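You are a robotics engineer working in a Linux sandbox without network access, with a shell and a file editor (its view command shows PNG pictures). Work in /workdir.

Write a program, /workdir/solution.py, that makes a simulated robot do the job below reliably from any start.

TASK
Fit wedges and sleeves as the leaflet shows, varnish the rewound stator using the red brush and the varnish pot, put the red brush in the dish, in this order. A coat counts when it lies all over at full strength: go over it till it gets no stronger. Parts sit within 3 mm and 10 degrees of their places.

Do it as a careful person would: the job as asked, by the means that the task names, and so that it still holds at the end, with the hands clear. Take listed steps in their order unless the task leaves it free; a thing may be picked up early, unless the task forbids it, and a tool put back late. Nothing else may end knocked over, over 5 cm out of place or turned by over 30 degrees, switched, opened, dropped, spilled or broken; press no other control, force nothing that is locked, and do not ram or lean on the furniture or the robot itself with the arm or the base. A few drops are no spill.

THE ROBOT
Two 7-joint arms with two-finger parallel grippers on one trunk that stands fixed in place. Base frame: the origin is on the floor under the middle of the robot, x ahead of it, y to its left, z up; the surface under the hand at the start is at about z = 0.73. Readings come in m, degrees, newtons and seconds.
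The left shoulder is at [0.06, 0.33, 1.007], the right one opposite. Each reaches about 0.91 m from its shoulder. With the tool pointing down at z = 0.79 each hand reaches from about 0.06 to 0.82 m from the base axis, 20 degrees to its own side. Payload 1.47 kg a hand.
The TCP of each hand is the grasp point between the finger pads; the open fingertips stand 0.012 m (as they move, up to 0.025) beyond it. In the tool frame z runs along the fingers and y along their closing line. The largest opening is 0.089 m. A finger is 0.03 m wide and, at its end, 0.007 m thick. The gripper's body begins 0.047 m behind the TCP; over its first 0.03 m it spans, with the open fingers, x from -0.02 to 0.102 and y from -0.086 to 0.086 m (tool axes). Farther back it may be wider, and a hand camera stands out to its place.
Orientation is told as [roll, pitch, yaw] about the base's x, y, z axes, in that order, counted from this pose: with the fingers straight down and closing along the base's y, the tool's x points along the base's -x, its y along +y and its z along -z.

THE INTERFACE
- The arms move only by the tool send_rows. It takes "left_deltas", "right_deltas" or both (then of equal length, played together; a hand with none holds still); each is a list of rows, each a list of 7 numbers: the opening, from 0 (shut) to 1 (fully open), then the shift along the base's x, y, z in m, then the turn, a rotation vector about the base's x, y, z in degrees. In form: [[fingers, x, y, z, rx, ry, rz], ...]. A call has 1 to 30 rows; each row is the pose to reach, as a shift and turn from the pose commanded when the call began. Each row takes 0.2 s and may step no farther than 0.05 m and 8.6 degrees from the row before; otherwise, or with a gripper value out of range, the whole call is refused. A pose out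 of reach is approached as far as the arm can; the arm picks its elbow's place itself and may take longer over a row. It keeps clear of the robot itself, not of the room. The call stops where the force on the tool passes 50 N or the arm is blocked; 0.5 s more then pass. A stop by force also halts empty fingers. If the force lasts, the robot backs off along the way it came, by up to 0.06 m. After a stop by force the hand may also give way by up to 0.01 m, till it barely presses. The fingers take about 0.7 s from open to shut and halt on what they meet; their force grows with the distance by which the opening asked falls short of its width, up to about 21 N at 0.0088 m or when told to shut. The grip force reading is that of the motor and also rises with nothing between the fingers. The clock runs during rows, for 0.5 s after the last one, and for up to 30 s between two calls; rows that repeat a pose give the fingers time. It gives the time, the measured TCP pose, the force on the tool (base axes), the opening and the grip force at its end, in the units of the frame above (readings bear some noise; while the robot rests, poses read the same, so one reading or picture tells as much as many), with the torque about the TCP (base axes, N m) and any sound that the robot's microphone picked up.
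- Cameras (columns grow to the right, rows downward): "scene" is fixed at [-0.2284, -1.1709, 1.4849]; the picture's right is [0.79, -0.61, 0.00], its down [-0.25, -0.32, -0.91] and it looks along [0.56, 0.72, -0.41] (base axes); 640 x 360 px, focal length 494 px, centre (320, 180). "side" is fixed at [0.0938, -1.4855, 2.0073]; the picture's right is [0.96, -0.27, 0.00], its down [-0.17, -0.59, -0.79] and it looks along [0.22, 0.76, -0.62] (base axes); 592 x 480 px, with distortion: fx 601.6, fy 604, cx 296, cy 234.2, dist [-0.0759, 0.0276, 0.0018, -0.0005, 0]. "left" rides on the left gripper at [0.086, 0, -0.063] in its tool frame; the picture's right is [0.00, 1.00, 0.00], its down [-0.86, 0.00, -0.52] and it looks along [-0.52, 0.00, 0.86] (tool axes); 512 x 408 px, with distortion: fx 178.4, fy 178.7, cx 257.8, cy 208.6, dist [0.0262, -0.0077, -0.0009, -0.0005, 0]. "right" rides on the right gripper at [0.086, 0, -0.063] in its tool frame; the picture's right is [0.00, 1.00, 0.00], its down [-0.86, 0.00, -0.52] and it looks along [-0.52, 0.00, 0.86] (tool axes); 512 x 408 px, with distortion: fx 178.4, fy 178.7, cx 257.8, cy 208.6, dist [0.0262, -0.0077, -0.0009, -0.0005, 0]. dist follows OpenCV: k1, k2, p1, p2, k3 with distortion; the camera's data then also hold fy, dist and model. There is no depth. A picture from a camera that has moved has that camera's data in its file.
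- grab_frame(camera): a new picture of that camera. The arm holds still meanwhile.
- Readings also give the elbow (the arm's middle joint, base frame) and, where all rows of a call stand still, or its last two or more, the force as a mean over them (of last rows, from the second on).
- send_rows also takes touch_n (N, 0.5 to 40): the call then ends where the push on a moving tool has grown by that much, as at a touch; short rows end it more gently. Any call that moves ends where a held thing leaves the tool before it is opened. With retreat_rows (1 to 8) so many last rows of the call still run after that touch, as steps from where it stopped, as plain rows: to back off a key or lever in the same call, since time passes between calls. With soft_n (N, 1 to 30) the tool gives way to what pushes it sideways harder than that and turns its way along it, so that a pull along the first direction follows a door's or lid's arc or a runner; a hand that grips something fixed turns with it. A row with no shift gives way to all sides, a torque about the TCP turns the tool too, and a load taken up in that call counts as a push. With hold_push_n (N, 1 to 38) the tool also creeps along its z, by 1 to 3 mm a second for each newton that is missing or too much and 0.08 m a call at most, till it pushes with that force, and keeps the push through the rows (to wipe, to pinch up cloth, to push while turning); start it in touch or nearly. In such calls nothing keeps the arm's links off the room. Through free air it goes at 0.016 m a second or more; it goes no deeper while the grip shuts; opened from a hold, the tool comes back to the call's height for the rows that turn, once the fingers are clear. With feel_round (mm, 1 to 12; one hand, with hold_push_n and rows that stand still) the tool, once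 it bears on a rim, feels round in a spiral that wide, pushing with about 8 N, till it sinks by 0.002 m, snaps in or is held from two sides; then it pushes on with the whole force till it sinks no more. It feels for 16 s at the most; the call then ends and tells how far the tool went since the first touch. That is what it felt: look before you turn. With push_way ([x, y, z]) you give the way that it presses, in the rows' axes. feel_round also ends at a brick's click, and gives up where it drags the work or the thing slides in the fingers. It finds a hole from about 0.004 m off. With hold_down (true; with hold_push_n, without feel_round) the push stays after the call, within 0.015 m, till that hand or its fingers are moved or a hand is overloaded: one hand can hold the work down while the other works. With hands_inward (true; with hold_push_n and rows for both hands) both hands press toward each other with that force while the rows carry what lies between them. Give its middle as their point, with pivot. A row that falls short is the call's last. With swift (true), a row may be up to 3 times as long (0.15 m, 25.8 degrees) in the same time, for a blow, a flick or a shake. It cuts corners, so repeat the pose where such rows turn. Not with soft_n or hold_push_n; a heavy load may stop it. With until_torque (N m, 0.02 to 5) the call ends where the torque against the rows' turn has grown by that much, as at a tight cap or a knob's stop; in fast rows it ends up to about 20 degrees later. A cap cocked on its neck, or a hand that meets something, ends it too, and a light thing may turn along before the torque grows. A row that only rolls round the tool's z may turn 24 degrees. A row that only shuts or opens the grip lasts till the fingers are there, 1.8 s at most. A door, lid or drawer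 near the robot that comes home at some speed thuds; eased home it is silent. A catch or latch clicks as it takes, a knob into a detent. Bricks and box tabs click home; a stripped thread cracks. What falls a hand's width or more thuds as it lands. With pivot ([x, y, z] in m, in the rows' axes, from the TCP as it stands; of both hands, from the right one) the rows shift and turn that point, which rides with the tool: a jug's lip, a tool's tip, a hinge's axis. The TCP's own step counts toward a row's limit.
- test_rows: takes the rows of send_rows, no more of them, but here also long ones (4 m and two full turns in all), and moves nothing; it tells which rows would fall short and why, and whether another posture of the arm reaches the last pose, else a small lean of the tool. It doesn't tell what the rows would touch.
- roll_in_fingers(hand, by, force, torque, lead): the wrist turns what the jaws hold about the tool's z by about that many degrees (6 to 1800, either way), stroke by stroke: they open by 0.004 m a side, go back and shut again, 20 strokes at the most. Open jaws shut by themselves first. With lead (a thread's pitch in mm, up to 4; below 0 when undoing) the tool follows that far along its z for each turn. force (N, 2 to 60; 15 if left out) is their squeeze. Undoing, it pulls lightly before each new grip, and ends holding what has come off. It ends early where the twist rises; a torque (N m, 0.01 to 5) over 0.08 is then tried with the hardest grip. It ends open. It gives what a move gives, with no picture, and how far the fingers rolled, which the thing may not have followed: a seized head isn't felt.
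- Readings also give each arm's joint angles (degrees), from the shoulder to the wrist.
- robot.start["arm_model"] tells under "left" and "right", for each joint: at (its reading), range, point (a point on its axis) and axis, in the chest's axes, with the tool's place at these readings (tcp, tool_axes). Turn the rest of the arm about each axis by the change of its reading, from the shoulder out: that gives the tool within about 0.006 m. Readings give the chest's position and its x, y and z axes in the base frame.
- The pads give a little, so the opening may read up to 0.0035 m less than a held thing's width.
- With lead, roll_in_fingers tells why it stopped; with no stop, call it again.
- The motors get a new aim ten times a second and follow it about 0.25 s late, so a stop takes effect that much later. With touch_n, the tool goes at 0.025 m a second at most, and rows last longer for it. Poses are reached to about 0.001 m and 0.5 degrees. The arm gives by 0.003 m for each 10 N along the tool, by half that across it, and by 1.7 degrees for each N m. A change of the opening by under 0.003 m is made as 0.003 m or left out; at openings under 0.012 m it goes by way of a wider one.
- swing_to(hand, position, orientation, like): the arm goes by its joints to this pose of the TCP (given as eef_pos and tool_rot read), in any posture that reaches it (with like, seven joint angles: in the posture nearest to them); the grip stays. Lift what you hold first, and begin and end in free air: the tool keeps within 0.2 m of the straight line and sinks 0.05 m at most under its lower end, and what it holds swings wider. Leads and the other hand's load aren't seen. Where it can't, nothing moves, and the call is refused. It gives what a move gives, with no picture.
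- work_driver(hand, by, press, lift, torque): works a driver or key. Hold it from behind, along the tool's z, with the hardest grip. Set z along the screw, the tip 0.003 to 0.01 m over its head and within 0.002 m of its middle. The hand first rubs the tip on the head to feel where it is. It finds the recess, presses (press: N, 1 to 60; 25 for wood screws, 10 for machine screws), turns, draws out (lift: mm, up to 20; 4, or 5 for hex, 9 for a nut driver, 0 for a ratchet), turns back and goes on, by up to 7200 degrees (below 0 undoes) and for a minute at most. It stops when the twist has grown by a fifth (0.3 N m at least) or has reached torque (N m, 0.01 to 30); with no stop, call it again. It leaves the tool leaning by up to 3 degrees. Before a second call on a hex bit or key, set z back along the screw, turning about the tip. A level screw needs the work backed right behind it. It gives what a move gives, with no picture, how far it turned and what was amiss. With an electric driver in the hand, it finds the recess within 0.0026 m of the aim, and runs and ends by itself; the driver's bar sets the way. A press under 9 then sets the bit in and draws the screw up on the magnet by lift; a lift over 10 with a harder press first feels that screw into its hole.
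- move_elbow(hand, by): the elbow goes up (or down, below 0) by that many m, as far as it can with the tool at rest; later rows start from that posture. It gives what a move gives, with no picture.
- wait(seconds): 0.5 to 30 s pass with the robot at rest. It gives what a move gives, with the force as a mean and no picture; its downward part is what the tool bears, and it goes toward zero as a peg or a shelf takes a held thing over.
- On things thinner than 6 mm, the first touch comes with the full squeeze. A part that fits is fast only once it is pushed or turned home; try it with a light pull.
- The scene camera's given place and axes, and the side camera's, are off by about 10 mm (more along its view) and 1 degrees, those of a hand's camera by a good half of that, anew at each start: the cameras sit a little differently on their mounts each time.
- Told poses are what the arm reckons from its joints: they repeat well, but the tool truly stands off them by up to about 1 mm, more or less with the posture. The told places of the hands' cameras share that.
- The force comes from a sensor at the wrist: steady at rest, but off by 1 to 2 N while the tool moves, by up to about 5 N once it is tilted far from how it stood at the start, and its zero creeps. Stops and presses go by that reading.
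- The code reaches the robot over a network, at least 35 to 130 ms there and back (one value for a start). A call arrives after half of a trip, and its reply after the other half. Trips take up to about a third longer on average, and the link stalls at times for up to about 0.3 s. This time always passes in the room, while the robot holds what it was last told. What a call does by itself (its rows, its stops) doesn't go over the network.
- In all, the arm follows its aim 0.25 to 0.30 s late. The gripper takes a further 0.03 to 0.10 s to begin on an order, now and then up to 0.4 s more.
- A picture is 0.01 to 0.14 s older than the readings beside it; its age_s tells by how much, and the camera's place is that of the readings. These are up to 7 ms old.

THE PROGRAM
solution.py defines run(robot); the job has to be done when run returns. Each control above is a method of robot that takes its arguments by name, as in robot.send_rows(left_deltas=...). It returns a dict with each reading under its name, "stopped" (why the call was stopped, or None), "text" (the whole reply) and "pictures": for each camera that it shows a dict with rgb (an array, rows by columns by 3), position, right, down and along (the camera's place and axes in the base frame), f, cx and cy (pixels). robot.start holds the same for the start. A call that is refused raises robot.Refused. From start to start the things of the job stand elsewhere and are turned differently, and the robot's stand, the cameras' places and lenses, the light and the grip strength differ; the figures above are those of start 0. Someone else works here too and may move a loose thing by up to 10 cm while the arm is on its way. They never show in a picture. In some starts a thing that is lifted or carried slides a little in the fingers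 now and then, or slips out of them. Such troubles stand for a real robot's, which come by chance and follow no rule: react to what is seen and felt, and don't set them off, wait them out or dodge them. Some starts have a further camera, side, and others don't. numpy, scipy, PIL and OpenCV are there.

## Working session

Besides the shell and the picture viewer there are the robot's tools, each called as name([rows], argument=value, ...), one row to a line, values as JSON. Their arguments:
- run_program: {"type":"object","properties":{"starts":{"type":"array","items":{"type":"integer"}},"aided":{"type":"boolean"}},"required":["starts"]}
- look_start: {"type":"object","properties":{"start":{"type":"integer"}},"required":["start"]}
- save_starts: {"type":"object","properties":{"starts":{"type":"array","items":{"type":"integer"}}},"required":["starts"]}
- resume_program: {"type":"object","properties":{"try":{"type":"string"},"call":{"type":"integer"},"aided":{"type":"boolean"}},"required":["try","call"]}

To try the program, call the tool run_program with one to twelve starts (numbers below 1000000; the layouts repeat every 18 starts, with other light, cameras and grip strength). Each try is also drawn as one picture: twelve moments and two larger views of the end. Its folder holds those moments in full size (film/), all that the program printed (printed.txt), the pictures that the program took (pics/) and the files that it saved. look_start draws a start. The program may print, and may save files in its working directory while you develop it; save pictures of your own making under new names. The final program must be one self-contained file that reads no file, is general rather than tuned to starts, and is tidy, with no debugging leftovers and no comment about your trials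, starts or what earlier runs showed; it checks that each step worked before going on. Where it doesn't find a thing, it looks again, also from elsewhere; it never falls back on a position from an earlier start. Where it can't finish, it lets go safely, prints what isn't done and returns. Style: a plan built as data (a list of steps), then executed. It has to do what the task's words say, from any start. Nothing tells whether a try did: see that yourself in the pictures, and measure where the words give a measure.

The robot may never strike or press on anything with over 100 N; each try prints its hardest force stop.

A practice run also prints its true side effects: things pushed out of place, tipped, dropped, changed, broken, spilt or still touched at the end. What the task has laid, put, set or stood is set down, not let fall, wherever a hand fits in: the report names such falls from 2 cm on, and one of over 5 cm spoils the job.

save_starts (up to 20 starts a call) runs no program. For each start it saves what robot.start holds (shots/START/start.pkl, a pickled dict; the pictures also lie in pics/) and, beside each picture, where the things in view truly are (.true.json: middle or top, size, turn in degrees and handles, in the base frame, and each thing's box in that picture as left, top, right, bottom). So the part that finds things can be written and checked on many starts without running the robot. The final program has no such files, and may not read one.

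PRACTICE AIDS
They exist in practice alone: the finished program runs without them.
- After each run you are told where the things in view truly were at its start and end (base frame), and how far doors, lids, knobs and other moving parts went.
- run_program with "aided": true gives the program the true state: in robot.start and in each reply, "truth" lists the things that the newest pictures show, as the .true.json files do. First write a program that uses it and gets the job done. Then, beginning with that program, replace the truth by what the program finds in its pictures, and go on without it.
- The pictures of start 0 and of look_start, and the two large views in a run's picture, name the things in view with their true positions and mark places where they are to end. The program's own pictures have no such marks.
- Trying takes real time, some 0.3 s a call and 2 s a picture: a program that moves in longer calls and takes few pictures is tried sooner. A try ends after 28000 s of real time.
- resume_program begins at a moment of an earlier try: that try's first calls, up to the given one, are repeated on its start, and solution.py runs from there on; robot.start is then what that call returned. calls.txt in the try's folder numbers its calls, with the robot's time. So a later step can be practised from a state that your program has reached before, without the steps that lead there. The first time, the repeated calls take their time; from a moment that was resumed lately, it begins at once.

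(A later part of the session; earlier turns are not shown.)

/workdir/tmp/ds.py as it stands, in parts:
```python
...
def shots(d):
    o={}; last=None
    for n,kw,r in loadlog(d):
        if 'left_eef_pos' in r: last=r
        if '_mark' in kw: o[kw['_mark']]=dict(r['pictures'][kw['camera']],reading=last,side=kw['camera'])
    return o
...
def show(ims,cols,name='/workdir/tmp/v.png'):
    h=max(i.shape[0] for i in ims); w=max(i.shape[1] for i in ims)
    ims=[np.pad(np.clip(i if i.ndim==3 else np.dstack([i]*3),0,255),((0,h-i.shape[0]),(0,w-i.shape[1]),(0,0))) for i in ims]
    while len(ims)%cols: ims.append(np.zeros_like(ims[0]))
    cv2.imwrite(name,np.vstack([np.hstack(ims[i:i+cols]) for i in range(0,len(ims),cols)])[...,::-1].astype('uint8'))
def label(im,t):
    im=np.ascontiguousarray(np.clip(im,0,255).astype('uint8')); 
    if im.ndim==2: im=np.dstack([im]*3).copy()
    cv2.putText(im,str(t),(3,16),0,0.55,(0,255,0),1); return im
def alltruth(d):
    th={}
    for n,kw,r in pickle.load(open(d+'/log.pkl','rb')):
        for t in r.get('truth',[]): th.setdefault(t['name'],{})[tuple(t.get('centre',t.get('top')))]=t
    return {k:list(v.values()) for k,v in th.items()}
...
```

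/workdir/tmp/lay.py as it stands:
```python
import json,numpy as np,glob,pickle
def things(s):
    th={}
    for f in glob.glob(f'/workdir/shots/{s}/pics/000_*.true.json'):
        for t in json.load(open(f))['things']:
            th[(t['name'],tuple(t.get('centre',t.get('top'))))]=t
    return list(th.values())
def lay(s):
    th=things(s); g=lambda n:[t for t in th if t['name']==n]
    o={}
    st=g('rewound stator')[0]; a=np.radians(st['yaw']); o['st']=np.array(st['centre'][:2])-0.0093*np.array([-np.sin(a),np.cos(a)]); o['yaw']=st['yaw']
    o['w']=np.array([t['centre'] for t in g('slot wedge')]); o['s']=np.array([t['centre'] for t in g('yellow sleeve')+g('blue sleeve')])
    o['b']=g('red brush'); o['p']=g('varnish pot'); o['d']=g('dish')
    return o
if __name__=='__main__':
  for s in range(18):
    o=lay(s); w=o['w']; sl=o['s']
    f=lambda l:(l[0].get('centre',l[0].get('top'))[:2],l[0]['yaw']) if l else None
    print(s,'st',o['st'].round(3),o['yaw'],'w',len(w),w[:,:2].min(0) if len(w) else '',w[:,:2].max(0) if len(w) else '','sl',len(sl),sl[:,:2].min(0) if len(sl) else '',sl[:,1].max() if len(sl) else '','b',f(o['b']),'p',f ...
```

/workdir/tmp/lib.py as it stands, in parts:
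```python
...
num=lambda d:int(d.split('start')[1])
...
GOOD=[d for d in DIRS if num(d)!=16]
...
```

```bash
cd /workdir; cat src/b_stator.py; cat src/c_rods.py
```

```text
# ----------------------------------------------------------------- the things
TABLE = 0.7305
WORK_AREA = (np.array([0.24, -0.60]), np.array([1.0, 0.56]))

# The stator. Angles count from the first slot of the leaflet; the odd slots come wedged.
CORE_TOP, COIL_TOP = 0.8195, 0.8455
BORE, CHANNEL, COPPER_END, SLOT_WIDTH = 0.047, (0.050, 0.0537), 0.058, 0.0067
SLOT_COUNT, SLOT_RADIUS, WEDGE_PROUD = 18, 0.0519, 0.0075
COIL_BAND, HOUSING = (0.059, 0.083), 0.093
LEAD_RADIUS, COLLAR_TOP, LEAD_TOP = 0.112, 0.835, 0.891
LEADS = ((42.0, "yellow"), (74.0, "blue"), (106.0, "yellow"), (138.0, "blue"))

# Mixes of red, green and blue that are about 0 on grey, wood and card, and about 1 on that colour.
TINTS = {"red": (1.0, -2.0, 1.0), "copper": (2.0, -3.0, 1.0), "yellow": (-1.5, 2.5, -1.0), "blue": (-1.2, 0.2, 1.0)}


def tint(view, name):
    """Map of how strongly each pixel has that colour."""
    return view.rgb @ np.float32(TINTS[name]) / (view.rgb.mean(-1) + 0.15)


def level_grid(low, high, z, step):
    x, y = np.meshgrid(np.arange(low[0], high[0] + step / 2, step), np.arange(low[1], high[1] + step / 2, step),
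                       indexing="ij")
    return np.stack([x, y, np.full_like(x, z)], -1)


def square_round(centre, half, step):
    return level_grid(centre - half, centre + half, centre[2], step)


def peak(scores):
    """Index (with fractions) and value of the best score."""
    index = np.array(np.unravel_index(scores.argmax(), scores.shape))
    best, fine = scores[tuple(index)], index.astype(float)
    for axis, step in enumerate(np.eye(scores.ndim, dtype=int)):
        if 0 < index[axis] < scores.shape[axis] - 1:
            before, after = scores[tuple(index - step)], scores[tuple(index + step)]
            fine[axis] += (after - before) / (2 * (2 * best - before - after) + 1e-9)
    return fine, best


def table_colour_in(views):
    """The commonest colour on the work area."""
    grid = level_grid((0.42, -0.55), (0.80, 0.50), TABLE, 0.005)
    colours = np.concatenate([view.sample(view.rgb, grid)[view.sample(view.clear, grid) > 0.99] for view in views])
    colours = colours[(colours.min(1) > 40) & (colours.max(1) < 250)]
    chroma = np.log(colours[:, [0, 2]] / colours[:, 1:2])
    counts = np.histogram2d(*chroma.T, 80, [[-0.4, 0.4], [-0.5, 0.3]])[0]
    commonest = (peak(cv2.GaussianBlur(counts, (0, 0), 1.5))[0] + 0.5) * 0.01 + [-0.4, -0.5]
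    return np.median(colours[np.linalg.norm(chroma - commonest, axis=1) < 0.03], 0)


def plan_map(views, feature, grid):
    """Mean of a feature over the views that show each grid point, and where any does."""
    weights = np.array([view.sample(view.clear, grid) for view in views])
    values = np.array([view.sample(feature(view).astype(np.float32), grid) for view in views])
    return (values * weights).sum(0) / (weights.sum(0) + 1e-3), weights.max(0)


# ------------------------------------------------------------ seeing the stator
class Stator(namedtuple("Stator", "centre yaw")):
    """`centre`: where the axis meets the top of the core."""

    def point(self, angle, radius, z=CORE_TOP):
        rise = np.multiply.outer(np.asarray(z) - CORE_TOP, UP)
        return self.centre + np.asarray(radius)[..., None] * toward(self.yaw + np.asarray(angle)) + rise

    def slot(self, number):
        return self.point(number * 360.0 / SLOT_COUNT, SLOT_RADIUS)

    def coils(self):
        """Points on the top of the coils and the housing."""
        round_it = np.arange(0.0, 360.0, 3.0)[:, None]
        radii, heights = np.array([0.060, 0.065, 0.072, 0.083, HOUSING]), np.array([COIL_TOP] * 4 + [0.83])
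        return self.point(round_it, radii, heights).reshape(-1, 3)

    def leads(self, but=None):
        """Points on the leads."""
        angles = np.array([angle for angle, _ in LEADS if angle != but])[:, None]
        return self.point(angles, LEAD_RADIUS, np.linspace(0.80, LEAD_TOP, 16)).reshape(-1, 3)


def spot_coils(views):
    """Rough centre of the ring of copper coils, or None."""
    step = 0.003
    grid = level_grid(*WORK_AREA, COIL_TOP - 0.006, step)
    copper = plan_map(views, lambda view: np.clip(tint(view, "copper") - 0.3, 0, 0.5) * 2, grid)[0]
    radius = np.linalg.norm(square_round(np.zeros(3), 36 * step, step), axis=-1)
    band, beside = (radius > COIL_BAND[0]) & (radius < COIL_BAND[1]), (radius < 0.04) | (abs(radius - 0.1) < 0.008)
    index, score = peak(cv2.filter2D(copper, -1, band / band.sum() - beside / beside.sum()))
    return np.append(WORK_AREA[0] + index * step, CORE_TOP) if score > 0.35 else None


def spot_slots(view, near):
    """The stator as one close view shows it, with its turn known up to a slot's pitch; and the score."""
    step, size, search = 0.0006, 100, 30
    grid = square_round(near, (size + search) * step, step)
    steel = np.clip(view.rgb[..., 2] / (view.rgb[..., 0] + 0.05), 0.3, 1.0)
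    steel, seen = view.sample(steel, grid), view.sample(view.clear, grid)
    offsets = square_round(np.zeros(3), size * step, step)
    ring = abs(np.linalg.norm(offsets, axis=-1) - 0.054) < 0.004
    waves = np.radians(SLOT_COUNT * azimuth_of(offsets))
    plain, cosine, sine = (cv2.matchTemplate((steel - 0.65) * seen, np.float32(ring * pattern / ring.sum()), cv2.TM_CCORR)
                           for pattern in (1.0, -np.cos(waves), -np.sin(waves)))
    index, score = peak(np.hypot(cosine, sine) + 0.3 * plain)
    i, j = np.round(index).astype(int)
    yaw = np.degrees(np.arctan2(sine[i, j], cosine[i, j])) / SLOT_COUNT
    return Stator(near + np.append(index - search, 0) * step, yaw), score


def turn_by_leads(views, stators):
    """The stators turned by whole slots till the coloured leads are where they belong."""
    pitch = 360.0 / SLOT_COUNT
    first = stators[0].yaw
    stators = [stator._replace(yaw=first + (stator.yaw - first + pitch / 2) % pitch - pitch / 2) for stator in stators]
    turns, heights = np.arange(SLOT_COUNT) * pitch, np.linspace(COLLAR_TOP - 0.012, COLLAR_TOP - 0.002, 4)
    scores = np.zeros(SLOT_COUNT)
    for view, stator in zip(views, stators):
        for angle, colour in LEADS:
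            points = stator.point(angle + turns[:, None], LEAD_RADIUS, heights[None, :])
            colours = cv2.dilate(np.clip(tint(view, colour), 0, 0.7) * view.clear, np.ones((3, 3)))
            scores += view.sample(colours, points).mean(1)
    second, best = np.sort(scores)[-2:]
    if best < 1.3 * second:
        raise Trouble("the stator's leads are not clear to see")
    return [stator._replace(yaw=stator.yaw + turns[scores.argmax()]) for stator in stators]


def slot_patterns(view, stator, number, wedged, step, size):
    """Orthonormal patterns of which the picture of a slot is made, whatever the light on its faces."""
    radial = toward(stator.yaw + number * 360.0 / SLOT_COUNT)
    along, across = np.mgrid[-size:size + 1, -size:size + 1] * step
    radius = along + SLOT_RADIUS + 0.001

    def box(low, high, width, shift=(0.0, 0.0)):
        inside = np.minimum(np.minimum(radius - shift[0] - low, high - radius + shift[0]), width / 2 - abs(across - shift[1]))
        return np.clip(inside / step + 0.5, 0, 1)

    sight = stator.slot(number) - view.position
    faces = [np.clip((BORE - np.hypot(radius, across)) / step + 0.5, 0, 1),
             np.maximum(box(*CHANNEL, SLOT_WIDTH), box(BORE, CHANNEL[1], 0.002)), box(CHANNEL[1], COPPER_END, SLOT_WIDTH)]
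    if wedged:
        slant = np.array([sight @ radial, sight @ np.cross(UP, radial)]) / -sight[2]
        wedge = [box(SLOT_RADIUS - 0.0015, SLOT_RADIUS + 0.0015, 0.006, slant * h) for h in np.linspace(0, WEDGE_PROUD, 8)]
        faces = [face * (1 - np.max(wedge, 0)) for face in faces] + [wedge[-1], np.max(wedge, 0) - wedge[-1]]
    blur = 0.7 * np.linalg.norm(sight) / view.matrix[0, 0] / step
    patterns = [np.ones_like(along), along, across] + [cv2.GaussianBlur(face, (0, 0), blur) for face in faces]
    return np.float32(np.linalg.qr(np.reshape(patterns, (len(patterns), -1)).T)[0])


def slot_pixel(view, stator, number, wedged, search):
    """Where the picture shows a slot that is expected within `search` of its place, or None."""
    step, size = 0.0004, 17
    margin = int(search / step)
    radial = toward(stator.yaw + number * 360.0 / SLOT_COUNT)
    frame = np.array([radial, np.cross(UP, radial)]) * step
    offsets = np.moveaxis(np.mgrid[-size - margin:size + margin + 1, -size - margin:size + margin + 1], 0, -1)
    grid = stator.slot(number) + 0.001 * radial + offsets @ frame
    if view.sample(view.clear, grid[margin:-margin, margin:-margin]).min() < 0.5:
        return None
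    windows = sliding_window_view(view.sample(view.rgb, grid), (2 * size + 1,) * 2, (0, 1))
    windows = windows.reshape(*windows.shape[:3], -1)
    parts = ((windows @ slot_patterns(view, stator, number, wedged, step, size)) ** 2).sum(2)
    index, explained = peak(parts[..., 3:].sum(-1) / ((windows ** 2).sum((2, 3)) - parts[..., :3].sum(-1) + 1e-6))
    if explained < 0.7 or abs(index - margin).max() > margin - 1:
        return None
    return view.project(stator.slot(number) + (index - margin) @ frame)


def slot_sightings(view, stator, wedged, search=0.0025):
    """Numbers of the slots that a view shows, and their pixels."""
    pixels = {number: slot_pixel(view, stator, number, number in wedged, search) for number in range(SLOT_COUNT)}
    numbers = [number for number, pixel in pixels.items() if pixel is not None]
    return np.array(numbers), np.reshape([pixels[number] for number in numbers], (-1, 2))


def calibrate(views, near, wedged):
    """The camera's true mount and the stator's place, from close views with the hand turned differently."""
    spotted = [(view, *spot_slots(view, near)) for view in views]
    spotted = [(view, stator) for view, stator, score in spotted if score > 0.05]
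    if len(spotted) < 3:
        raise Trouble("the stator's slots are not clear to see")
    views, guesses = zip(*spotted)
    guesses = turn_by_leads(views, guesses)
    # Unknowns: the mount, the stator's centre and turn, and how far each view stands off its told place.
    expected = np.concatenate([np.zeros(6), near, [guesses[0].yaw], np.zeros(3 * len(views))])
    spread = np.array([0.005, 0.005, 0.009] + [0.008] * 3 + [0.05, 0.05, 0.001, 5.0] + [0.0004] * 3 * len(views))

    def misfit(change):
        values = expected + change * spread
        errors = [change]
        for view, (numbers, pixels), shift in zip(views, sightings, values[10:].reshape(-1, 3)):
            view.remount(values[:6])
            errors.append((view.project(Stator(values[6:9] + shift, values[9]).slot(numbers)) - pixels).ravel() / 0.3)
        return np.concatenate(errors)

    change = np.zeros(len(expected))
    for search in (0.006, 0.002):
        sightings = [slot_sightings(view, stator, wedged, search) for view, stator in zip(views, guesses)]
        change = least_squares(misfit, change, loss="soft_l1", f_scale=1.5).x
        errors, values = misfit(change)[len(change):], expected + change * spread
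        guesses = [Stator(values[6:9] + shift, values[9]) for shift in values[10:].reshape(-1, 3)]
    DBG.update(n=[len(s[0]) for s in sightings], e=errors*.3, sight=sightings, views=views, sh=values[10:])
    if len(errors) < 60 or np.median(abs(errors)) > 1.5 or abs(change).max() > 6:
        raise Trouble("the views of the stator do not agree")
    return values[:6], Stator(values[6:9], values[9])


def refit(view, stator, wedged):
    """The stator shifted to where a close view shows it, or None if it isn't near its place."""
    numbers, pixels = slot_sightings(view, stator, wedged, 0.004)
    if len(numbers) < 4:
        return None

    def misfit(change):
        moved = Stator(stator.centre + np.append(change[:2], 0) / 1000, stator.yaw + change[2])
        return np.append((view.project(moved.slot(numbers)) - pixels).ravel(), change[2])

    fit = least_squares(misfit, np.zeros(3), loss="soft_l1", f_scale=0.3)
    DBG['refit'] = (len(numbers), fit.x.round(2), round(float(np.median(abs(fit.fun))), 2))
    if np.median(abs(fit.fun)) > 0.7 or abs(fit.x[2]) > 1.5:
        return None
    return Stator(stator.centre + np.append(fit.x[:2], 0) / 1000, stator.yaw + fit.x[2])
DBG = {}


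# ------------------------------------------------- seeing wedges and sleeves
# `stands`: the heights between which the part shows in its rack; `widths`: across its faces.
Kind = namedtuple("Kind", "name colour length widths stands")
WEDGE = Kind("wedge", "red", 0.064, (0.006, 0.003), (0.760, 0.800))
SLEEVES = {colour: Kind(colour + " sleeve", colour, 0.042, (0.008, 0.008), (0.742, 0.782)) for colour in ("yellow", "blue")}
Rod = namedtuple("Rod", "top down score")     # the upper end, the unit vector to the lower end, how clearly it shows


def past_stator(view, stator):
    """1 where neither gripper nor stator is in the picture."""
    clear = view.clear.copy()
    round_it = np.arange(0.0, 360.0, 15.0)
    bodies = [stator.point(round_it[:, None], HOUSING + 0.003, np.array([TABLE, COIL_TOP - 0.01]))]
    for angle, _ in LEADS:
        bodies.append(stator.point(angle + np.array([-4.0, 4.0])[:, None, None],
                                   np.array([HOUSING, LEAD_RADIUS + 0.008])[:, None], np.array([0.79, COLLAR_TOP + 0.003])))
        bodies.append(stator.point(angle + np.array([-3.0, 3.0])[:, None, None],
                                   LEAD_RADIUS + np.array([-0.006, 0.006])[:, None], np.array([COLLAR_TOP, LEAD_TOP])))
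    for body in bodies:
        pixels = np.round(view.project(body.reshape(-1, 3))).astype(np.int32)
        cv2.fillConvexPoly(clear, cv2.convexHull(pixels), 0)
    return clear


def streaks(view, colour):
    """Map of the narrow things of that colour."""
    return cv2.morphologyEx(np.clip(tint(view, colour), 0, None), cv2.MORPH_TOPHAT, np.ones((17, 17)))


def find_rods(views, kind, stator, area, slopes=((0, 0), (0.09, 0), (-0.09, 0), (0, 0.09), (0, -0.09))):
    """The parts of this kind that stand in the area (two corners), the clearest first."""
    step = 0.0015
    maps = [(view, streaks(view, kind.colour), past_stator(view, stator)) for view in views]
    grid = level_grid(*area, 0.0, step)
    heights = np.linspace(kind.stands[0] + 0.008, kind.stands[1] - 0.004, 4)
    layers = [np.dstack([cv2.GaussianBlur(np.minimum(strength, 0.6), (0, 0), 1.0), clear]) for _, strength, clear in maps]
    scores = np.zeros(grid.shape[:2], np.float32)
    for slope in slopes:
        votes, voters = np.zeros((2, *grid.shape[:2]), np.float32)
        for view, layer in zip(views, layers):
            samples = [view.sample(layer, grid + np.append((z - heights.mean()) * np.array(slope), z)) for z in heights]
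            value, seen = np.moveaxis(np.min(samples, 0), -1, 0)
            votes += np.log(value + 0.02) * (seen > 0.99)
            voters += seen > 0.99
        scores = np.maximum(scores, np.exp(votes / np.maximum(voters, 1)) * (voters >= 2))
    scores = cv2.GaussianBlur(scores, (0, 0), 0.7)
    summits = np.argwhere((scores == cv2.dilate(scores, np.ones((19, 19)))) & (scores > 0.13))
    rods = [Rod(*fit_rod(maps, kind, grid[i, j]), scores[i, j]) for i, j in summits]
    return sorted(rods, key=lambda rod: -rod.score)


def fit_rod(maps, kind, near):
    """Upper end and direction of the line near that place that runs best along the middle of the streaks."""
    heights = np.linspace(kind.stands[0] + 0.008, kind.stands[1] - 0.005, 6)
    rises = heights - heights.mean()
    offsets = np.linspace(-1, 1, 25) * (kind.widths[0] / 2 + 0.005)
    middle, slope = near[:2], np.zeros(2)
    for _ in range(3):
        line = np.column_stack([middle + rises[:, None] * slope, heights])
        equations, errors = [np.diag([0.4, 0.4, 0.002, 0.002])], [np.append(0.4 * (near[:2] - middle), -0.002 * slope)]
        for view, strength, clear in maps:
            sight = unit(line.mean(0) - view.position)
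            aside = np.cross(sight, np.append(slope, 1.0))
            trust = np.clip(np.linalg.norm(aside) * 2.5, 0, 1)
            aside = unit(aside)
            cuts = line[:, None] + offsets[:, None] * aside
            profiles = view.sample(strength, cuts)
            weights = np.clip(profiles - 0.3 * profiles.max(1, keepdims=True), 0, None)
            usable = trust * (profiles.max(1) > 0.15) * (view.sample(clear, cuts).min(1) > 0.99)
            equations.append(np.column_stack([np.tile(aside[:2], (6, 1)), np.outer(rises, aside[:2])]) * usable[:, None])
            errors.append(weights @ offsets / (weights.sum(1) + 1e-6) * usable)
        change = np.linalg.lstsq(np.vstack(equations), np.concatenate(errors), rcond=None)[0]
        middle, slope = middle + change[:2], slope + change[2:]
    top = np.append(middle + (kind.stands[1] - heights.mean()) * slope, kind.stands[1])
    return top, -unit(np.append(slope, 1.0))


def spot_rack(views, kinds, stator):
    """Rough middle of the parts of these kinds, or None."""
    rods = [rod for kind in kinds for rod in find_rods(views, kind, stator, WORK_AREA, slopes=[(0, 0)])]
    if not rods:
        return None
    tops = np.array([rod.top for rod in rods])
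    close = level_distance(tops[:, None], tops) < 0.115
    group = tops[close[(close @ np.array([rod.score - 0.12 for rod in rods])).argmax()]]
    return (group.mean(0) + np.median(group, 0)) / 2


def rod_is_there(view, kind, rod):
    """Whether the picture shows the part where it is expected."""
    down = np.linspace(0.004, 0.03, 8)[:, None, None] * rod.down
    aside = np.linspace(-0.002, 0.002, 3)[:, None] * unit(np.cross(rod.top - view.position, rod.down))
    return np.median(view.sample(streaks(view, kind.colour), rod.top + down + aside).max(1)) > 0.2


# How a part sits in the hand: the middle of its free end and its direction (tool frame),
# its width between the pads, and the lean of the hand at which it hangs straight down.
Hold = namedtuple("Hold", "kind tip down gap lean")


def tip_offset(sightings, hold):
    """How far the free end of the held part is off its expected place (tool frame), or None if it isn't seen.

    `sightings`: pairs of a view and the hand's pose, with different things behind the part.
    """
    step = 0.0003
    ahead, aside = np.array([hold.down[2], 0.0, -hold.down[0]]), np.array([0.0, 1.0, 0.0])
    forward, across = np.arange(-0.016, 0.02, step), np.arange(-30, 31) * step
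    strip = hold.tip + forward[:, None, None] * ahead + across[:, None] * aside
    colours = np.array([view.sample(view.rgb, position + strip @ axes.T) for view, (position, axes) in sightings])
    DBG['strip'] = colours
    amount = colours @ np.float32(TINTS[hold.kind.colour])
    purity = cv2.blur((amount / (colours.mean(-1) + 0.15)).min(0), (5, 5))
    middle = abs(across) < 0.003
    inside = np.flatnonzero(purity[:, middle].max(1) > max(0.2, 0.5 * purity[:, middle].max()))
    if len(inside) < 8 or not 12 < inside[-1] < len(forward) - 14:
        return None
    end = inside[-1]
    section = np.clip(amount[:, max(end - 14, 0):end - 4].mean((0, 1)), 0, None)
    section = np.clip(section - 0.4 * section.max(), 0, None)
    sideways = across @ section / section.sum()
    profile = amount[:, :, abs(across - sideways) < 0.3 * hold.gap].mean(2)
    profile = profile[profile[:, end + 4:end + 14].max(1).argmin()]
    fall = np.clip(-np.diff(profile[end - 10:end + 12]), 0, None) ** 2
    edge = forward[end - 10] + step * (0.5 + np.arange(len(fall)) @ fall / fall.sum())
    return (edge - (sum(hold.kind.widths) - hold.gap) / 2) * ahead + sideways * aside
```

```bash
cd /workdir; cat src/e_fit.py src/x_run1.py src/dev.py; cat tmp/lib.py tmp/ds.py
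```

```text
# ------------------------------------------------------ fitting the small parts
OVERLAP, EXIT_POINT = 0.013, np.array([0.005, 0.0, FINGERTIP])    # how much of a part the fingers take, and where
CARRY_HEIGHT = LEAD_TOP + 0.025     # of the lower end of a carried part
PARK = {"left": Pose(np.array([0.36, 0.40, 1.10]), 0.0, 0.0), "right": Pose(np.array([0.36, -0.40, 1.10]), 0.0, 0.0)}
SURVEY = {"left": [((0.42, 0.08, 1.15), -130, 0), ((0.55, 0.04, 1.15), -70, 25), ((0.55, 0.30, 1.10), 0, 20),
                   ((0.50, -0.10, 1.15), -30, 25)],
          "right": [((0.42, -0.25, 1.15), 130, 0), ((0.55, -0.22, 1.15), 70, 25), ((0.60, -0.36, 1.15), 0, 25),
                    ((0.48, -0.02, 1.15), 30, 20)]}    # place of the camera, twist and lean

# Where a part goes: `mouth` is where its lower end enters, `number` the slot or the lead's angle.
Seat = namedtuple("Seat", "kind number mouth")
# One way to take a part: the pose for it, and how the part then sits in the hand.
Pick = namedtuple("Pick", "score rod pose hold")
LEANS = (0, 10, 20, 30)


class PartAstray(Trouble):
    """A part is not where it was seen, or has left the fingers."""


class StatorAstray(Trouble):
    """The stator is not where it was seen."""


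def hold_for(kind, lean, gap):
    """The hold with which the part hangs straight down from a hand that leans so."""
    down = np.array([-np.sin(np.radians(lean)), 0.0, np.cos(np.radians(lean))])
    return Hold(kind, EXIT_POINT + (kind.length - OVERLAP) * down, down, gap, lean)


def pick_pose(rod, hold, heading, lean):
    """The pose that takes a standing part with this hold. The pads right it sideways, about its foot."""
    ahead = toward(heading)
    down = unit((rod.down @ ahead) * ahead - UP)
    foot = rod.top + 0.8 * hold.kind.length * rod.down
    tilt = np.degrees(np.arcsin(down @ ahead))
    return Pose.putting(hold.tip, foot + 0.2 * hold.kind.length * down, heading, lean + tilt)


class Fitter:
    """Fits wedges and sleeves with one arm."""

    def __init__(self, arm):
        self.arm = arm
        self.stator, self.views = None, []
        self.wedged = set(range(1, SLOT_COUNT, 2))
        self.rods, self.rack_yaw = {}, 0.0
        self.hold = None

    def survey_pose(self, camera, twist, lean):
        camera = np.array(camera)
        return self.arm.within_reach(Pose.putting(CAMERA_IN_TOOL, camera, self.arm.outward(camera) + twist, lean))

    def look_from(self, pose):
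        self.arm.travel(pose)
        return self.arm.look()

    def find_stator(self):
        arm = self.arm
        near, self.views = None, []
        for spot in SURVEY[arm.side]:
            self.views.append(self.look_from(self.survey_pose(*spot)))
            if len(self.views) == 2 and self.stator is None:
                arm.table_colour = table_colour_in(self.views)
                for view in self.views:
                    view.rgb /= arm.table_colour
            near = spot_coils(self.views) if len(self.views) > 1 else None
            if near is not None:
                break
        else:
            raise Trouble("the stator is not to be seen")
        lift = 0.06 if self.hold else 0.0
        close = [self.look_from(arm.pose_to_see(near, height + lift, twist, lean))
                 for height, twist, lean in ((1.01, -100, 5), (1.04, -50, 25), (1.01, 0, 5), (1.04, 50, 25), (1.01, 100, 5))]
        arm.mount, self.stator = calibrate(close, near, self.wedged)
        self.views += close
        for view in self.views:
            view.remount(arm.mount)
        LOG('stator', self.stator.centre.round(4), round(self.stator.yaw, 1), (arm.mount * 1000).round(1), DBG['n'])

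    def find_parts(self, kinds):
        arm = self.arm
        arm.set_fingers(0.0)
        middle = spot_rack(self.views, kinds, self.stator)
        views = [self.look_from(arm.pose_to_see(middle, 1.03, twist, lean, slant))
                 for twist, lean, slant in ((65, 12, 0), (0, 15, 26), (-65, 12, 0))]
        self.views += views
        for kind in kinds:
            self.rods[kind] = find_rods(views, kind, self.stator, (middle[:2] - 0.11, middle[:2] + 0.11))
            LOG('rods', kind.name, [round(float(r.score), 2) for r in self.rods[kind]])

    def seat(self, kind, number):
        stator = self.stator
        return Seat(kind, number, stator.slot(number) if kind is WEDGE else stator.point(number, LEAD_RADIUS, LEAD_TOP))

    def ways_to_pick(self, kind, rod):
        """The best way to take this part for each hold."""
        others = [other.top + depth * other.down for rods in self.rods.values() for other in rods if other is not rod
                  for depth in (0.0, 0.006, 0.012, 0.018)]
        obstacles = np.vstack([self.stator.coils(), self.stator.leads(), *others])
        ways = {}
        for turn in (0, 90, -90) if kind is WEDGE else (0, 30, -30, 60, -60):
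            for lean in LEANS:
                hold = hold_for(kind, lean, kind.widths[turn != 0])
                pose = pick_pose(rod, hold, self.rack_yaw + turn, lean)
                score = min(self.arm.slack(pose), self.arm.slack(pose.shifted(0.075 * UP)),
                            (clearance(pose, hold.gap + 0.016, obstacles) - 0.005) / 0.01)
                ways.setdefault((hold.gap, lean), []).append(Pick(score, rod, pose, hold))
        return [max(picks, key=lambda pick: pick.score) for picks in ways.values()]

    def way_to_seat(self, seat, hold):
        """How easy the best heading at the seat is with this hold, and that heading."""
        if seat.kind is WEDGE:
            radial = azimuth_of(seat.mouth - self.stator.centre) + 90.0 * WEDGE.widths.index(hold.gap)
            headings = [radial, radial + 180.0]
        else:
            headings = self.arm.outward(seat.mouth) + np.array([0.0, 30.0, -30.0])
        return max((min(self.arm.slack(Pose.putting(hold.tip, seat.mouth + rise * UP, heading, hold.lean))
                        for rise in (0.015, -0.04)), heading) for heading in headings)

    def choose(self, seats):
        """The pick for the first of these seats that leaves good ones for the others."""
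        kind = seats[0].kind
        if not self.rods.get(kind):
            raise PartAstray(f"no {kind.name} is to be seen")
        ways = [self.ways_to_pick(kind, rod) for rod in self.rods[kind]]
        scores = np.array([[pick.score for pick in picks] for picks in ways])
        holds = [pick.hold for pick in ways[0]]
        ease = np.array([[self.way_to_seat(seat, hold)[0] for hold in holds] for seat in seats[:len(ways)]])
        liking = np.array([-0.01 * abs(hold.lean - 12) - 0.1 * (hold.gap < 0.005) for hold in holds])
        table = np.minimum(np.minimum(ease[:, None], scores), 0.5) + liking
        best = linear_sum_assignment(np.exp(-3 * table.max(2)))[1][0]
        LOG('---', kind.name, seats[0].number, 'score', round(table[0, best].max(), 2))
        return ways[best][table[0, best].argmax()]

    def carry_pose(self, pose, hold):
        """The pose over this one in which the part passes over everything."""
        return self.arm.within_reach(pose.shifted(max(0.0, CARRY_HEIGHT - pose.to_base(hold.tip)[2]) * UP))

    def take(self, pick):
        arm, hold, pose = self.arm, pick.hold, pick.pose
        before = pose.shifted(-0.03 * pose.axes @ hold.down)
        arm.move(self.carry_pose(arm.pose, hold))
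        arm.travel(self.carry_pose(pose, hold))
        arm.opening = hold.gap + 0.016
        arm.move(before)
        there = rod_is_there(arm.look(), hold.kind, pick.rod); MARK('pre')
        if not there:
            raise PartAstray(f"the {hold.kind.name} is not where it was")
        arm.move(pose, row_shift=0.01)
        arm.settle(pose)
        arm.set_fingers(0.0)
        if abs(arm.gap - hold.gap) > 0.0013:
            arm.set_fingers(hold.gap + 0.016)
            raise PartAstray(f"the {hold.kind.name} is not in the fingers")
        self.rods[hold.kind] = [rod for rod in self.rods[hold.kind] if rod is not pick.rod]
        self.hold = hold._replace(tip=(pose.to_base(hold.tip) - arm.position) @ arm.axes * [1, 0, 1])
        arm.move(before, row_shift=0.006)
        arm.move(before.shifted(0.04 * UP), self.carry_pose(pose, hold))

    def look_over_stator(self, heading, lean, slant, aside=0.0):
        """A view of the whole stator; its place is brought up to date by it."""
        arm, centre = self.arm, self.stator.centre
        pose = arm.pose_to_see(centre + aside * toward(heading + 90), 1.07, heading - arm.outward(centre), lean, slant)
        view = self.look_from(self.carry_pose(pose, self.hold) if self.hold else pose)
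        stator = refit(view, self.stator, self.wedged)
        if stator is None:
            raise StatorAstray("the stator is not where it was")
        self.stator = stator
        return view

    def sight(self, heading):
        """Measures the stator and the free end of the held part, with the hand turned as for the seat."""
        sightings = []
        for slant, aside in ((3.0, 0.012), (7.0, -0.012)):
            view = self.look_over_stator(heading, self.hold.lean, slant, aside); MARK('sight')
            sightings.append((view, (self.arm.position, self.arm.axes)))
            LOG('refit', DBG.get('refit'))
        offset = tip_offset(sightings, self.hold)
        LOG('tip', self.hold.kind.name, self.hold.gap, self.hold.lean, None if offset is None else (offset * 1000).round(1), TRUE(self.arm, self.hold))
        SAVE(dict(hold=tuple(self.hold[1:]), kind=self.hold.kind.name, offset=offset, strip=DBG['strip']))
        if offset is not None and np.linalg.norm(offset) < 0.005:
            self.hold = self.hold._replace(tip=self.hold.tip + offset)

    def insert(self, kind, number, aside):
        """Lets the held part into its seat, aiming `aside` (tool frame) of it; false if it meets the rim."""
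        arm = self.arm
        heading = self.way_to_seat(self.seat(kind, number), self.hold)[1]
        self.sight(heading)
        seat, hold = self.seat(kind, number), self.hold
        tip = hold.tip + aside

        def at(rise):
            return Pose.putting(tip, seat.mouth + rise * UP, heading, hold.lean)

        depth, obstacles = 0.05, np.vstack([self.stator.coils(), self.stator.leads(but=number)])
        while clearance(at(-depth), hold.gap + 0.01, obstacles) < 0.003:
            depth -= 0.001
        above = arm.within_reach(at(max(0.015, COIL_TOP + 0.012 - seat.mouth[2])))
        arm.travel(self.carry_pose(above, hold))
        arm.move(above, at(0.015))
        arm.move(at(0.007), row_shift=0.004)
        arm.settle(at(0.007), tip)
        LOG('err', ((arm.to_base(tip) - at(0.007).to_base(tip)) * 1000).round(1), round(wrap(heading - arm.outward(seat.mouth))), TRUE(arm, hold))
        touched = arm.feel_along(-0.015 * UP, 6.0) or arm.feel_along((0.008 - depth) * UP, 6.0)
        reached = (seat.mouth - arm.to_base(tip))[2]
        if touched:
            LOG('touch', round(reached * 1000, 1), arm.force)
        if reached > 0.007:
            arm.set_fingers(hold.gap + 0.01)
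            self.hold = None
        arm.move(at(0.015), row_shift=0.012)
        arm.move(above, self.carry_pose(above, hold))
        return self.hold is None

    def fit(self, kind, numbers):
        """Fits a part to the first of these seats."""
        arm = self.arm
        self.take(self.choose([self.seat(kind, number) for number in numbers]))
        for aside in ((0, 0), (0, 0), (1.5, 0), (-1.5, 0), (0, 1.5), (0, -1.5)):
            if self.insert(kind, numbers[0], np.append(aside, 0) / 1000):
                break
        if kind is WEDGE:
            self.wedged.add(numbers[0])
        self.look_over_stator(arm.pose.heading, arm.pose.lean, 10.0); MARK('after')
def run(robot):
    L=Arm(robot,'left'); R=Arm(robot,'right'); R.set_fingers(0); L.set_fingers(0)
    R.travel(PARK['right'])
    F=Fitter(L); F.find_stator(); F.find_parts([WEDGE])
    slots=list(range(0,18,2))
    for i in range(9): F.fit(WEDGE,slots[i:])
    F.find_parts(SLEEVES.values())
    for c in ('yellow','blue'):
        leads=[a for a,k in LEADS if k==c]
        for i in range(2): F.fit(SLEEVES[c],leads[i:])
    L.travel(PARK['left'])

# ---- development wrapper (not part of the final program)
import pickle, time, traceback
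class Rec:
    def __init__(s,robot):
        s._r=robot; s.start=robot.start; s.Refused=robot.Refused; s.log=[('start',{},s._strip(robot.start))]; s.truth=robot.start.get('truth'); s.t=0
    def _strip(s,r):
        r=dict(r)
        if r.get('pictures'): r['pictures']={k:{**v,'rgb':cv2.imencode('.png',v['rgb'])[1]} for k,v in r['pictures'].items()}
        return r
    def __getattr__(s,n):
        f=getattr(s._r,n)
        def g(**kw):
            r=f(**kw); s.log.append((n,kw,s._strip(r)))
            if 'truth' in r: s.truth=r['truth']
            s.t=r.get('time_s',s.t)
            if r.get('stopped') and not kw.get('touch_n'): LOG('STOPPED',r['stopped'])
            return r
        return g
    def mark(s,name): s.log[-1][1]['_mark']=name
_run=run
def run(robot):
    global REC
    REC=Rec(robot)
    try: _run(REC)
    except Exception: traceback.print_exc(file=_LOGF); _LOGF.flush(); print('CRASH',traceback.format_exc().splitlines()[-1][:100])
    finally: pickle.dump(REC.log,open('log.pkl','wb'))
_LOGF=open('log.txt','w')
def LOG(*a): print(len(REC.log)-1,*a,file=_LOGF,flush=True)
def MARK(name): REC.mark(f'{name}_{len(REC.log)-1}')
def TRUE(arm,hold):
    """true tip minus believed tip (tool frame), from the nearest true thing of that kind"""
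    if not REC.truth: return ''
    arm.stay(1)
    mid=arm.position+arm.axes@(hold.tip-hold.down*hold.kind.length/2)
    ts=[t for t in REC.truth if hold.kind.name in t['name']]
    if not ts: return 'true:none'
    t=min(ts,key=lambda t:np.linalg.norm(t['centre']-mid))
    SAVE(dict(true=(t['centre']-mid)@arm.axes,tilt=t.get('tilt')))
    return f"true centre off {((t['centre']-mid)@arm.axes*1000).round(1)} tilt {t.get('tilt')}"
def SAVE(d): REC.log[-1][1].setdefault('_data',[]).append(d)
import sys,glob,time
from ds import *
from lay import lay
import os
for f in sorted(glob.glob('/workdir/src/[a-w]_*.py')): exec(compile(open(f).read(),f,'exec'))
def views(d):
    s=shots(d); col={}
    for side in ('left','right'):
        col[side]=table_colour_in([View(p,np.zeros(6),0,np.ones(3)) for k,p in s.items() if k.startswith(side[0]+'s')])
    return {k:View(p,np.zeros(6),0,col[p['side']]) for k,p in s.items()}
num=lambda d:int(d.split('start')[1])
ODD=set(range(1,18,2))
import pickle
def calviews(d):
    V=views(d); cal=pickle.load(open('/workdir/tmp/cal.pkl','rb')); n=num(d)
    for k,v in V.items(): v.remount(cal[n,k[0].upper()][0])
    return V,Stator(*cal[n,'L'][1]),Stator(*cal[n,'R'][1])
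GOOD=[d for d in DIRS if num(d)!=16]
def runviews(d):
    """all pictures of a run as Views (left arm calibrated from its first 7)"""
    log=loadlog(d); P=[]; last=None
    for i,(n,kw,r) in enumerate(log):
        if 'left_eef_pos' in r: last=r
        if n=='grab_frame': P.append(dict(r['pictures'][kw['camera']],reading=last,side=kw['camera'],call=i,mark=kw.get('_mark','')))
    L=[p for p in P if p['side']=='left']
    col=table_colour_in([View(p,np.zeros(6),0,np.ones(3)) for p in L[:2]])
    V=[View(p,np.zeros(6),p['reading']['left_finger_gap'],col) for p in L]
    m,st=calibrate(V[2:7],spot_coils(V[:2]),ODD)
    for v,p in zip(V,L): v.remount(m); v.p=p
    return V,st,log
import pickle,cv2,numpy as np,glob
def loadlog(d):
    log=pickle.load(open(d+'/log.pkl','rb'))
    for n,kw,r in log:
        for p in (r.get('pictures') or {}).values(): p['rgb']=cv2.imdecode(p['rgb'],1)
    return log
def shots(d):
    o={}; last=None
    for n,kw,r in loadlog(d):
        if 'left_eef_pos' in r: last=r
        if '_mark' in kw: o[kw['_mark']]=dict(r['pictures'][kw['camera']],reading=last,side=kw['camera'])
    return o
def truth(d):
    th=pickle.load(open(d+'/truth.pkl','rb')); o={}
    for t in th: o.setdefault(t['name'],[]).append(t)
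    return o
def show(ims,cols,name='/workdir/tmp/v.png'):
    h=max(i.shape[0] for i in ims); w=max(i.shape[1] for i in ims)
    ims=[np.pad(np.clip(i if i.ndim==3 else np.dstack([i]*3),0,255),((0,h-i.shape[0]),(0,w-i.shape[1]),(0,0))) for i in ims]
    while len(ims)%cols: ims.append(np.zeros_like(ims[0]))
    cv2.imwrite(name,np.vstack([np.hstack(ims[i:i+cols]) for i in range(0,len(ims),cols)])[...,::-1].astype('uint8'))
def label(im,t):
    im=np.ascontiguousarray(np.clip(im,0,255).astype('uint8')); 
    if im.ndim==2: im=np.dstack([im]*3).copy()
    cv2.putText(im,str(t),(3,16),0,0.55,(0,255,0),1); return im
def alltruth(d):
    th={}
    for n,kw,r in pickle.load(open(d+'/log.pkl','rb')):
        for t in r.get('truth',[]): th.setdefault(t['name'],{})[tuple(t.get('centre',t.get('top')))]=t
    return {k:list(v.values()) for k,v in th.items()}
DIRS=sorted(glob.glob('/workdir/runs/01[56]_*'),key=lambda d:int(d.split('start')[1]))
```

```bash
cd /workdir; cat src/x_collect.py; cat src/x_paint.py; cat tmp/lay.py; cd tmp; cat > b0.py <<'E'
from lib import *
for d in GOOD[:2]:
    th=alltruth(d)
    for k,v in th.items():
        if 'wedge' in k or 'sleeve' in k: continue
        print(k,v[0])
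E
python b0.py
```

```text
def run(robot):
    L=Arm(robot,'left'); R=Arm(robot,'right'); L.opening=R.opening=0
    seen={}
    def shot(A,pose,name):
        try: A.move(pose)
        except Trouble as e: print(name,e)
        A.look(); robot.mark(name)
        err=np.linalg.norm(A.position-pose.position)
        j=robot.log[-2][2][A.side+'_joint angles']
        if err>0.003: print(name,'err',round(err,4),round(A.stretch(pose),3),round(A.twist(pose)),j)
        A.send([[0,0,0,0,0,0,0]])
        for t in robot.truth: seen[(t['name'],tuple(t.get('centre',t.get('top'))))]=t
    def cam(A,c,tw,lean): return A.within_reach(Pose.putting(CAMERA_IN_TOOL,np.array(c),A.outward(np.array(c))+tw,lean))
    shot(R,cam(R,[0.42,-0.25,1.15],130,0),'rs0')
    shot(R,cam(R,[0.55,-0.22,1.15],70,25),'rs1')
    shot(R,cam(R,[0.62,-0.36,1.15],0,30),'rs2')
    R.move(Pose(np.array([0.36,-0.40,1.10]),0,0))
    shot(L,cam(L,[0.42,0.08,1.15],-130,0),'ls0')
    shot(L,cam(L,[0.55,0.04,1.15],-70,25),'ls1')
    g=lambda n:[t for k,t in seen.items() if k[0]==n]
    st=g('rewound stator')[0]; C=at_height(np.array(st['centre'])-0.0093*toward(st['yaw']+90),0.8195)
    for i,(h,tw,le) in enumerate([(1.01,-100,5),(1.03,-50,25),(1.05,0,45),(1.0,0,0),(1.03,50,25),(1.01,100,5)]):
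        shot(L,L.pose_to_see(C,h,tw,le),f'lc{i}')
    shot(L,cam(L,[0.55,0.30,1.10],70,25),'ls2')
    W=np.mean([t['centre'] for t in g('slot wedge')],0); S=np.mean([t['centre'] for t in g('yellow sleeve')+g('blue sleeve')],0)
    M=(2*W+S)/3
    for i,(h,tw,le,sl) in enumerate([(0.98,70,0,22),(1.0,0,20,12),(0.98,-70,0,22)]):
        shot(L,L.pose_to_see(M,h+0.02,tw,le,sl),f'lr{i}')
    L.move(Pose(np.array([0.36,0.40,1.10]),0,0))
    for i,(h,tw,le) in enumerate([(1.03,-70,20),(1.05,0,45),(1.0,0,5),(1.03,70,20)]):
        shot(R,R.pose_to_see(C,h,tw,le),f'rc{i}')
    for n,k in [('red brush','b'),('varnish pot','p'),('dish','d')]:
        t=g(n)[0]; P=np.array(t.get('centre',t.get('top')))
        shot(R,R.pose_to_see(P,1.04,30,25),'r'+k)
    pickle.dump(list(seen.values()),open('truth.pkl','wb'))
def run(robot):
    L=Arm(robot,'left'); R=Arm(robot,'right'); L.opening=0
    C=np.array([0.4515,-0.0165,0.8455]); B=np.array([0.381,-0.341,0.737]); b=135.; P=np.array([0.621,-0.261,0.755])
    park=Pose(np.array([0.36,0.40,1.10]),0,0)
    def insp(n):
        L.move(L.pose_to_see(C,1.02,0,10)); L.look(); robot.mark(n); L.move(park)
    def J(): return robot.log[-1][2]['right_joint angles']
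    def T(tag):
        R.look(); robot.mark(tag); R.send([[0,0,0,0,0,0,0]]*2)
        t=[t for t in robot.truth if t['name']=='red brush']
        print(tag,R.position,round(R.pose.lean,1),R.force,*[(np.round((np.array(x['centre'])-R.position)@R.axes*1000,1),x['tilt']) for x in t])
    R.opening=0.045
    G=Pose(at_height(B-0.055*toward(b),0.7315+FINGERTIP),b+180,0)
    R.move(G.shifted(UP*0.3)); insp('o0')
    R.move(G.shifted(UP*0.03)); R.move(G,row_shift=0.01); R.opening=0; R.send([[0,0,0,0,0,0,0]]*3)
    R.move(G.shifted(UP*0.25)); T('up')
    tip=np.array([-0.133,0,0.0185])
    dip=Pose.putting(tip,P,80,70)
    R.move(dip.shifted(UP*0.2)); R.move(dip.shifted(UP*0.05),dip); T('dip'); R.move(dip.shifted(UP*0.17))
    at=lambda a,z,r=0.070: Pose.putting(tip,C+r*toward(a)+UP*z,115,88)
    R.move(at(0,0.08),at(0,0.01)); T('hover')
    for a0,z in [(0,0.012),(60,0.008),(120,0.005),(180,0.003),(240,0.0015),(300,0.0)]:
        R.move(at(a0,0.02),at(a0,z+0.003)); R.move(at(a0,z)); out=[]
        for k in range(2):
            R.move(*[at(a0+20*k+a,z) for a in range(4,21,4)]); out+=[round((R.pose.to_base(tip)-C)[2]*1000,1),R.force]
        print(z,*out)
        R.move(at(a0+40,0.02))
    T('after')
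    R.move(at(340,0.004))
    for k in range(8):
        R.send([[0,0,0,-0.001,0,0,0]]*2); print(round((R.pose.to_base(tip)-C)[2]*1000,1),R.force[2],end='; ')
        if R.force[2]>1.5: break
    R.move(at(300,0.1),dip.shifted(UP*0.17)); insp('o1')
import json,numpy as np,glob,pickle
def things(s):
    th={}
    for f in glob.glob(f'/workdir/shots/{s}/pics/000_*.true.json'):
        for t in json.load(open(f))['things']:
            th[(t['name'],tuple(t.get('centre',t.get('top'))))]=t
    return list(th.values())
def lay(s):
    th=things(s); g=lambda n:[t for t in th if t['name']==n]
    o={}
    st=g('rewound stator')[0]; a=np.radians(st['yaw']); o['st']=np.array(st['centre'][:2])-0.0093*np.array([-np.sin(a),np.cos(a)]); o['yaw']=st['yaw']
    o['w']=np.array([t['centre'] for t in g('slot wedge')]); o['s']=np.array([t['centre'] for t in g('yellow sleeve')+g('blue sleeve')])
    o['b']=g('red brush'); o['p']=g('varnish pot'); o['d']=g('dish')
    return o
if __name__=='__main__':
  for s in range(18):
    o=lay(s); w=o['w']; sl=o['s']
    f=lambda l:(l[0].get('centre',l[0].get('top'))[:2],l[0]['yaw']) if l else None
    print(s,'st',o['st'].round(3),o['yaw'],'w',len(w),w[:,:2].min(0) if len(w) else '',w[:,:2].max(0) if len(w) else '','sl',len(sl),sl[:,:2].min(0) if len(sl) else '',sl[:,1].max() if len(sl) else '','b',f(o['b']),'p',f(o['p']),'d',f(o['d']))
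red brush {'name': 'red brush', 'centre': [0.381, -0.341, 0.737], 'size': [0.156, 0.026, 0.015], 'yaw': 135.0, 'tilt': 0, 'foot_top_z': [0.73, 0.745]}
rewound stator {'name': 'rewound stator', 'centre': [0.454, -0.025, 0.812], 'size': [0.186, 0.205, 0.158], 'yaw': -162.0, 'tilt': 0, 'foot_top_z': [0.733, 0.891]}
varnish pot {'name': 'varnish pot', 'centre': [0.621, -0.261, 0.761], 'size': [0.09, 0.09, 0.062], 'yaw': -121.0, 'tilt': 0, 'foot_top_z': [0.73, 0.792]}
dish {'name': 'dish', 'top': [0.6, -0.409, 0.734], 'size': [0.076, 0.19], 'yaw': -106.0}
drip sheet {'name': 'drip sheet', 'centre': [0.505, -0.04, 0.732], 'size': [0.27, 0.3, 0.004], 'yaw': -90.0, 'tilt': 0, 'foot_top_z': [0.73, 0.733]}
leaflet {'name': 'leaflet', 'centre': [0.835, -0.018, 0.863], 'size': [0.42, 0.193, 0.265], 'yaw': -86.0, 'tilt': 0, 'foot_top_z': [0.73, 0.995]}
red brush {'name': 'red brush', 'centre': [0.62, -0.243, 0.737], 'size': [0.156, 0.026, 0.015], 'yaw': -168.0, 'tilt': 0, 'foot_top_z': [0.73, 0.745]}
rewound stator {'name': 'rewound stator', 'centre': [0.54, -0.022, 0.812], 'size': [0.186, 0.205, 0.158], 'yaw': 148.0, 'tilt': 0, 'foot_top_z': [0.733, 0.891]}
varnish pot {'name': 'varnish pot', 'centre': [0.83, -0.222, 0.761], 'size': [0.09, 0.09, 0.062], 'yaw': 171.0, 'tilt': 0, 'foot_top_z': [0.73, 0.792]}
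dish {'name': 'dish', 'top': [0.642, -0.426, 0.734], 'size': [0.076, 0.19], 'yaw': -64.0}
```

```bash
cd /workdir/tmp; cat > b1.py <<'E'
from lib import *
ims=[]
for d in GOOD[:4]:
    s=shots(d)
    for k in ('rb','rp','rd'):
        ims.append(label(s[k]['rgb'],f'{num(d)} {k}'))
show(ims,3)
E
python b1.py
```

```text
Traceback (most recent call last):
  File "/workdir/tmp/b1.py", line 6, in <module>
    ims.append(label(s[k]['rgb'],f'{num(d)} {k}'))
                     ~^^^
KeyError: 'rd'
```

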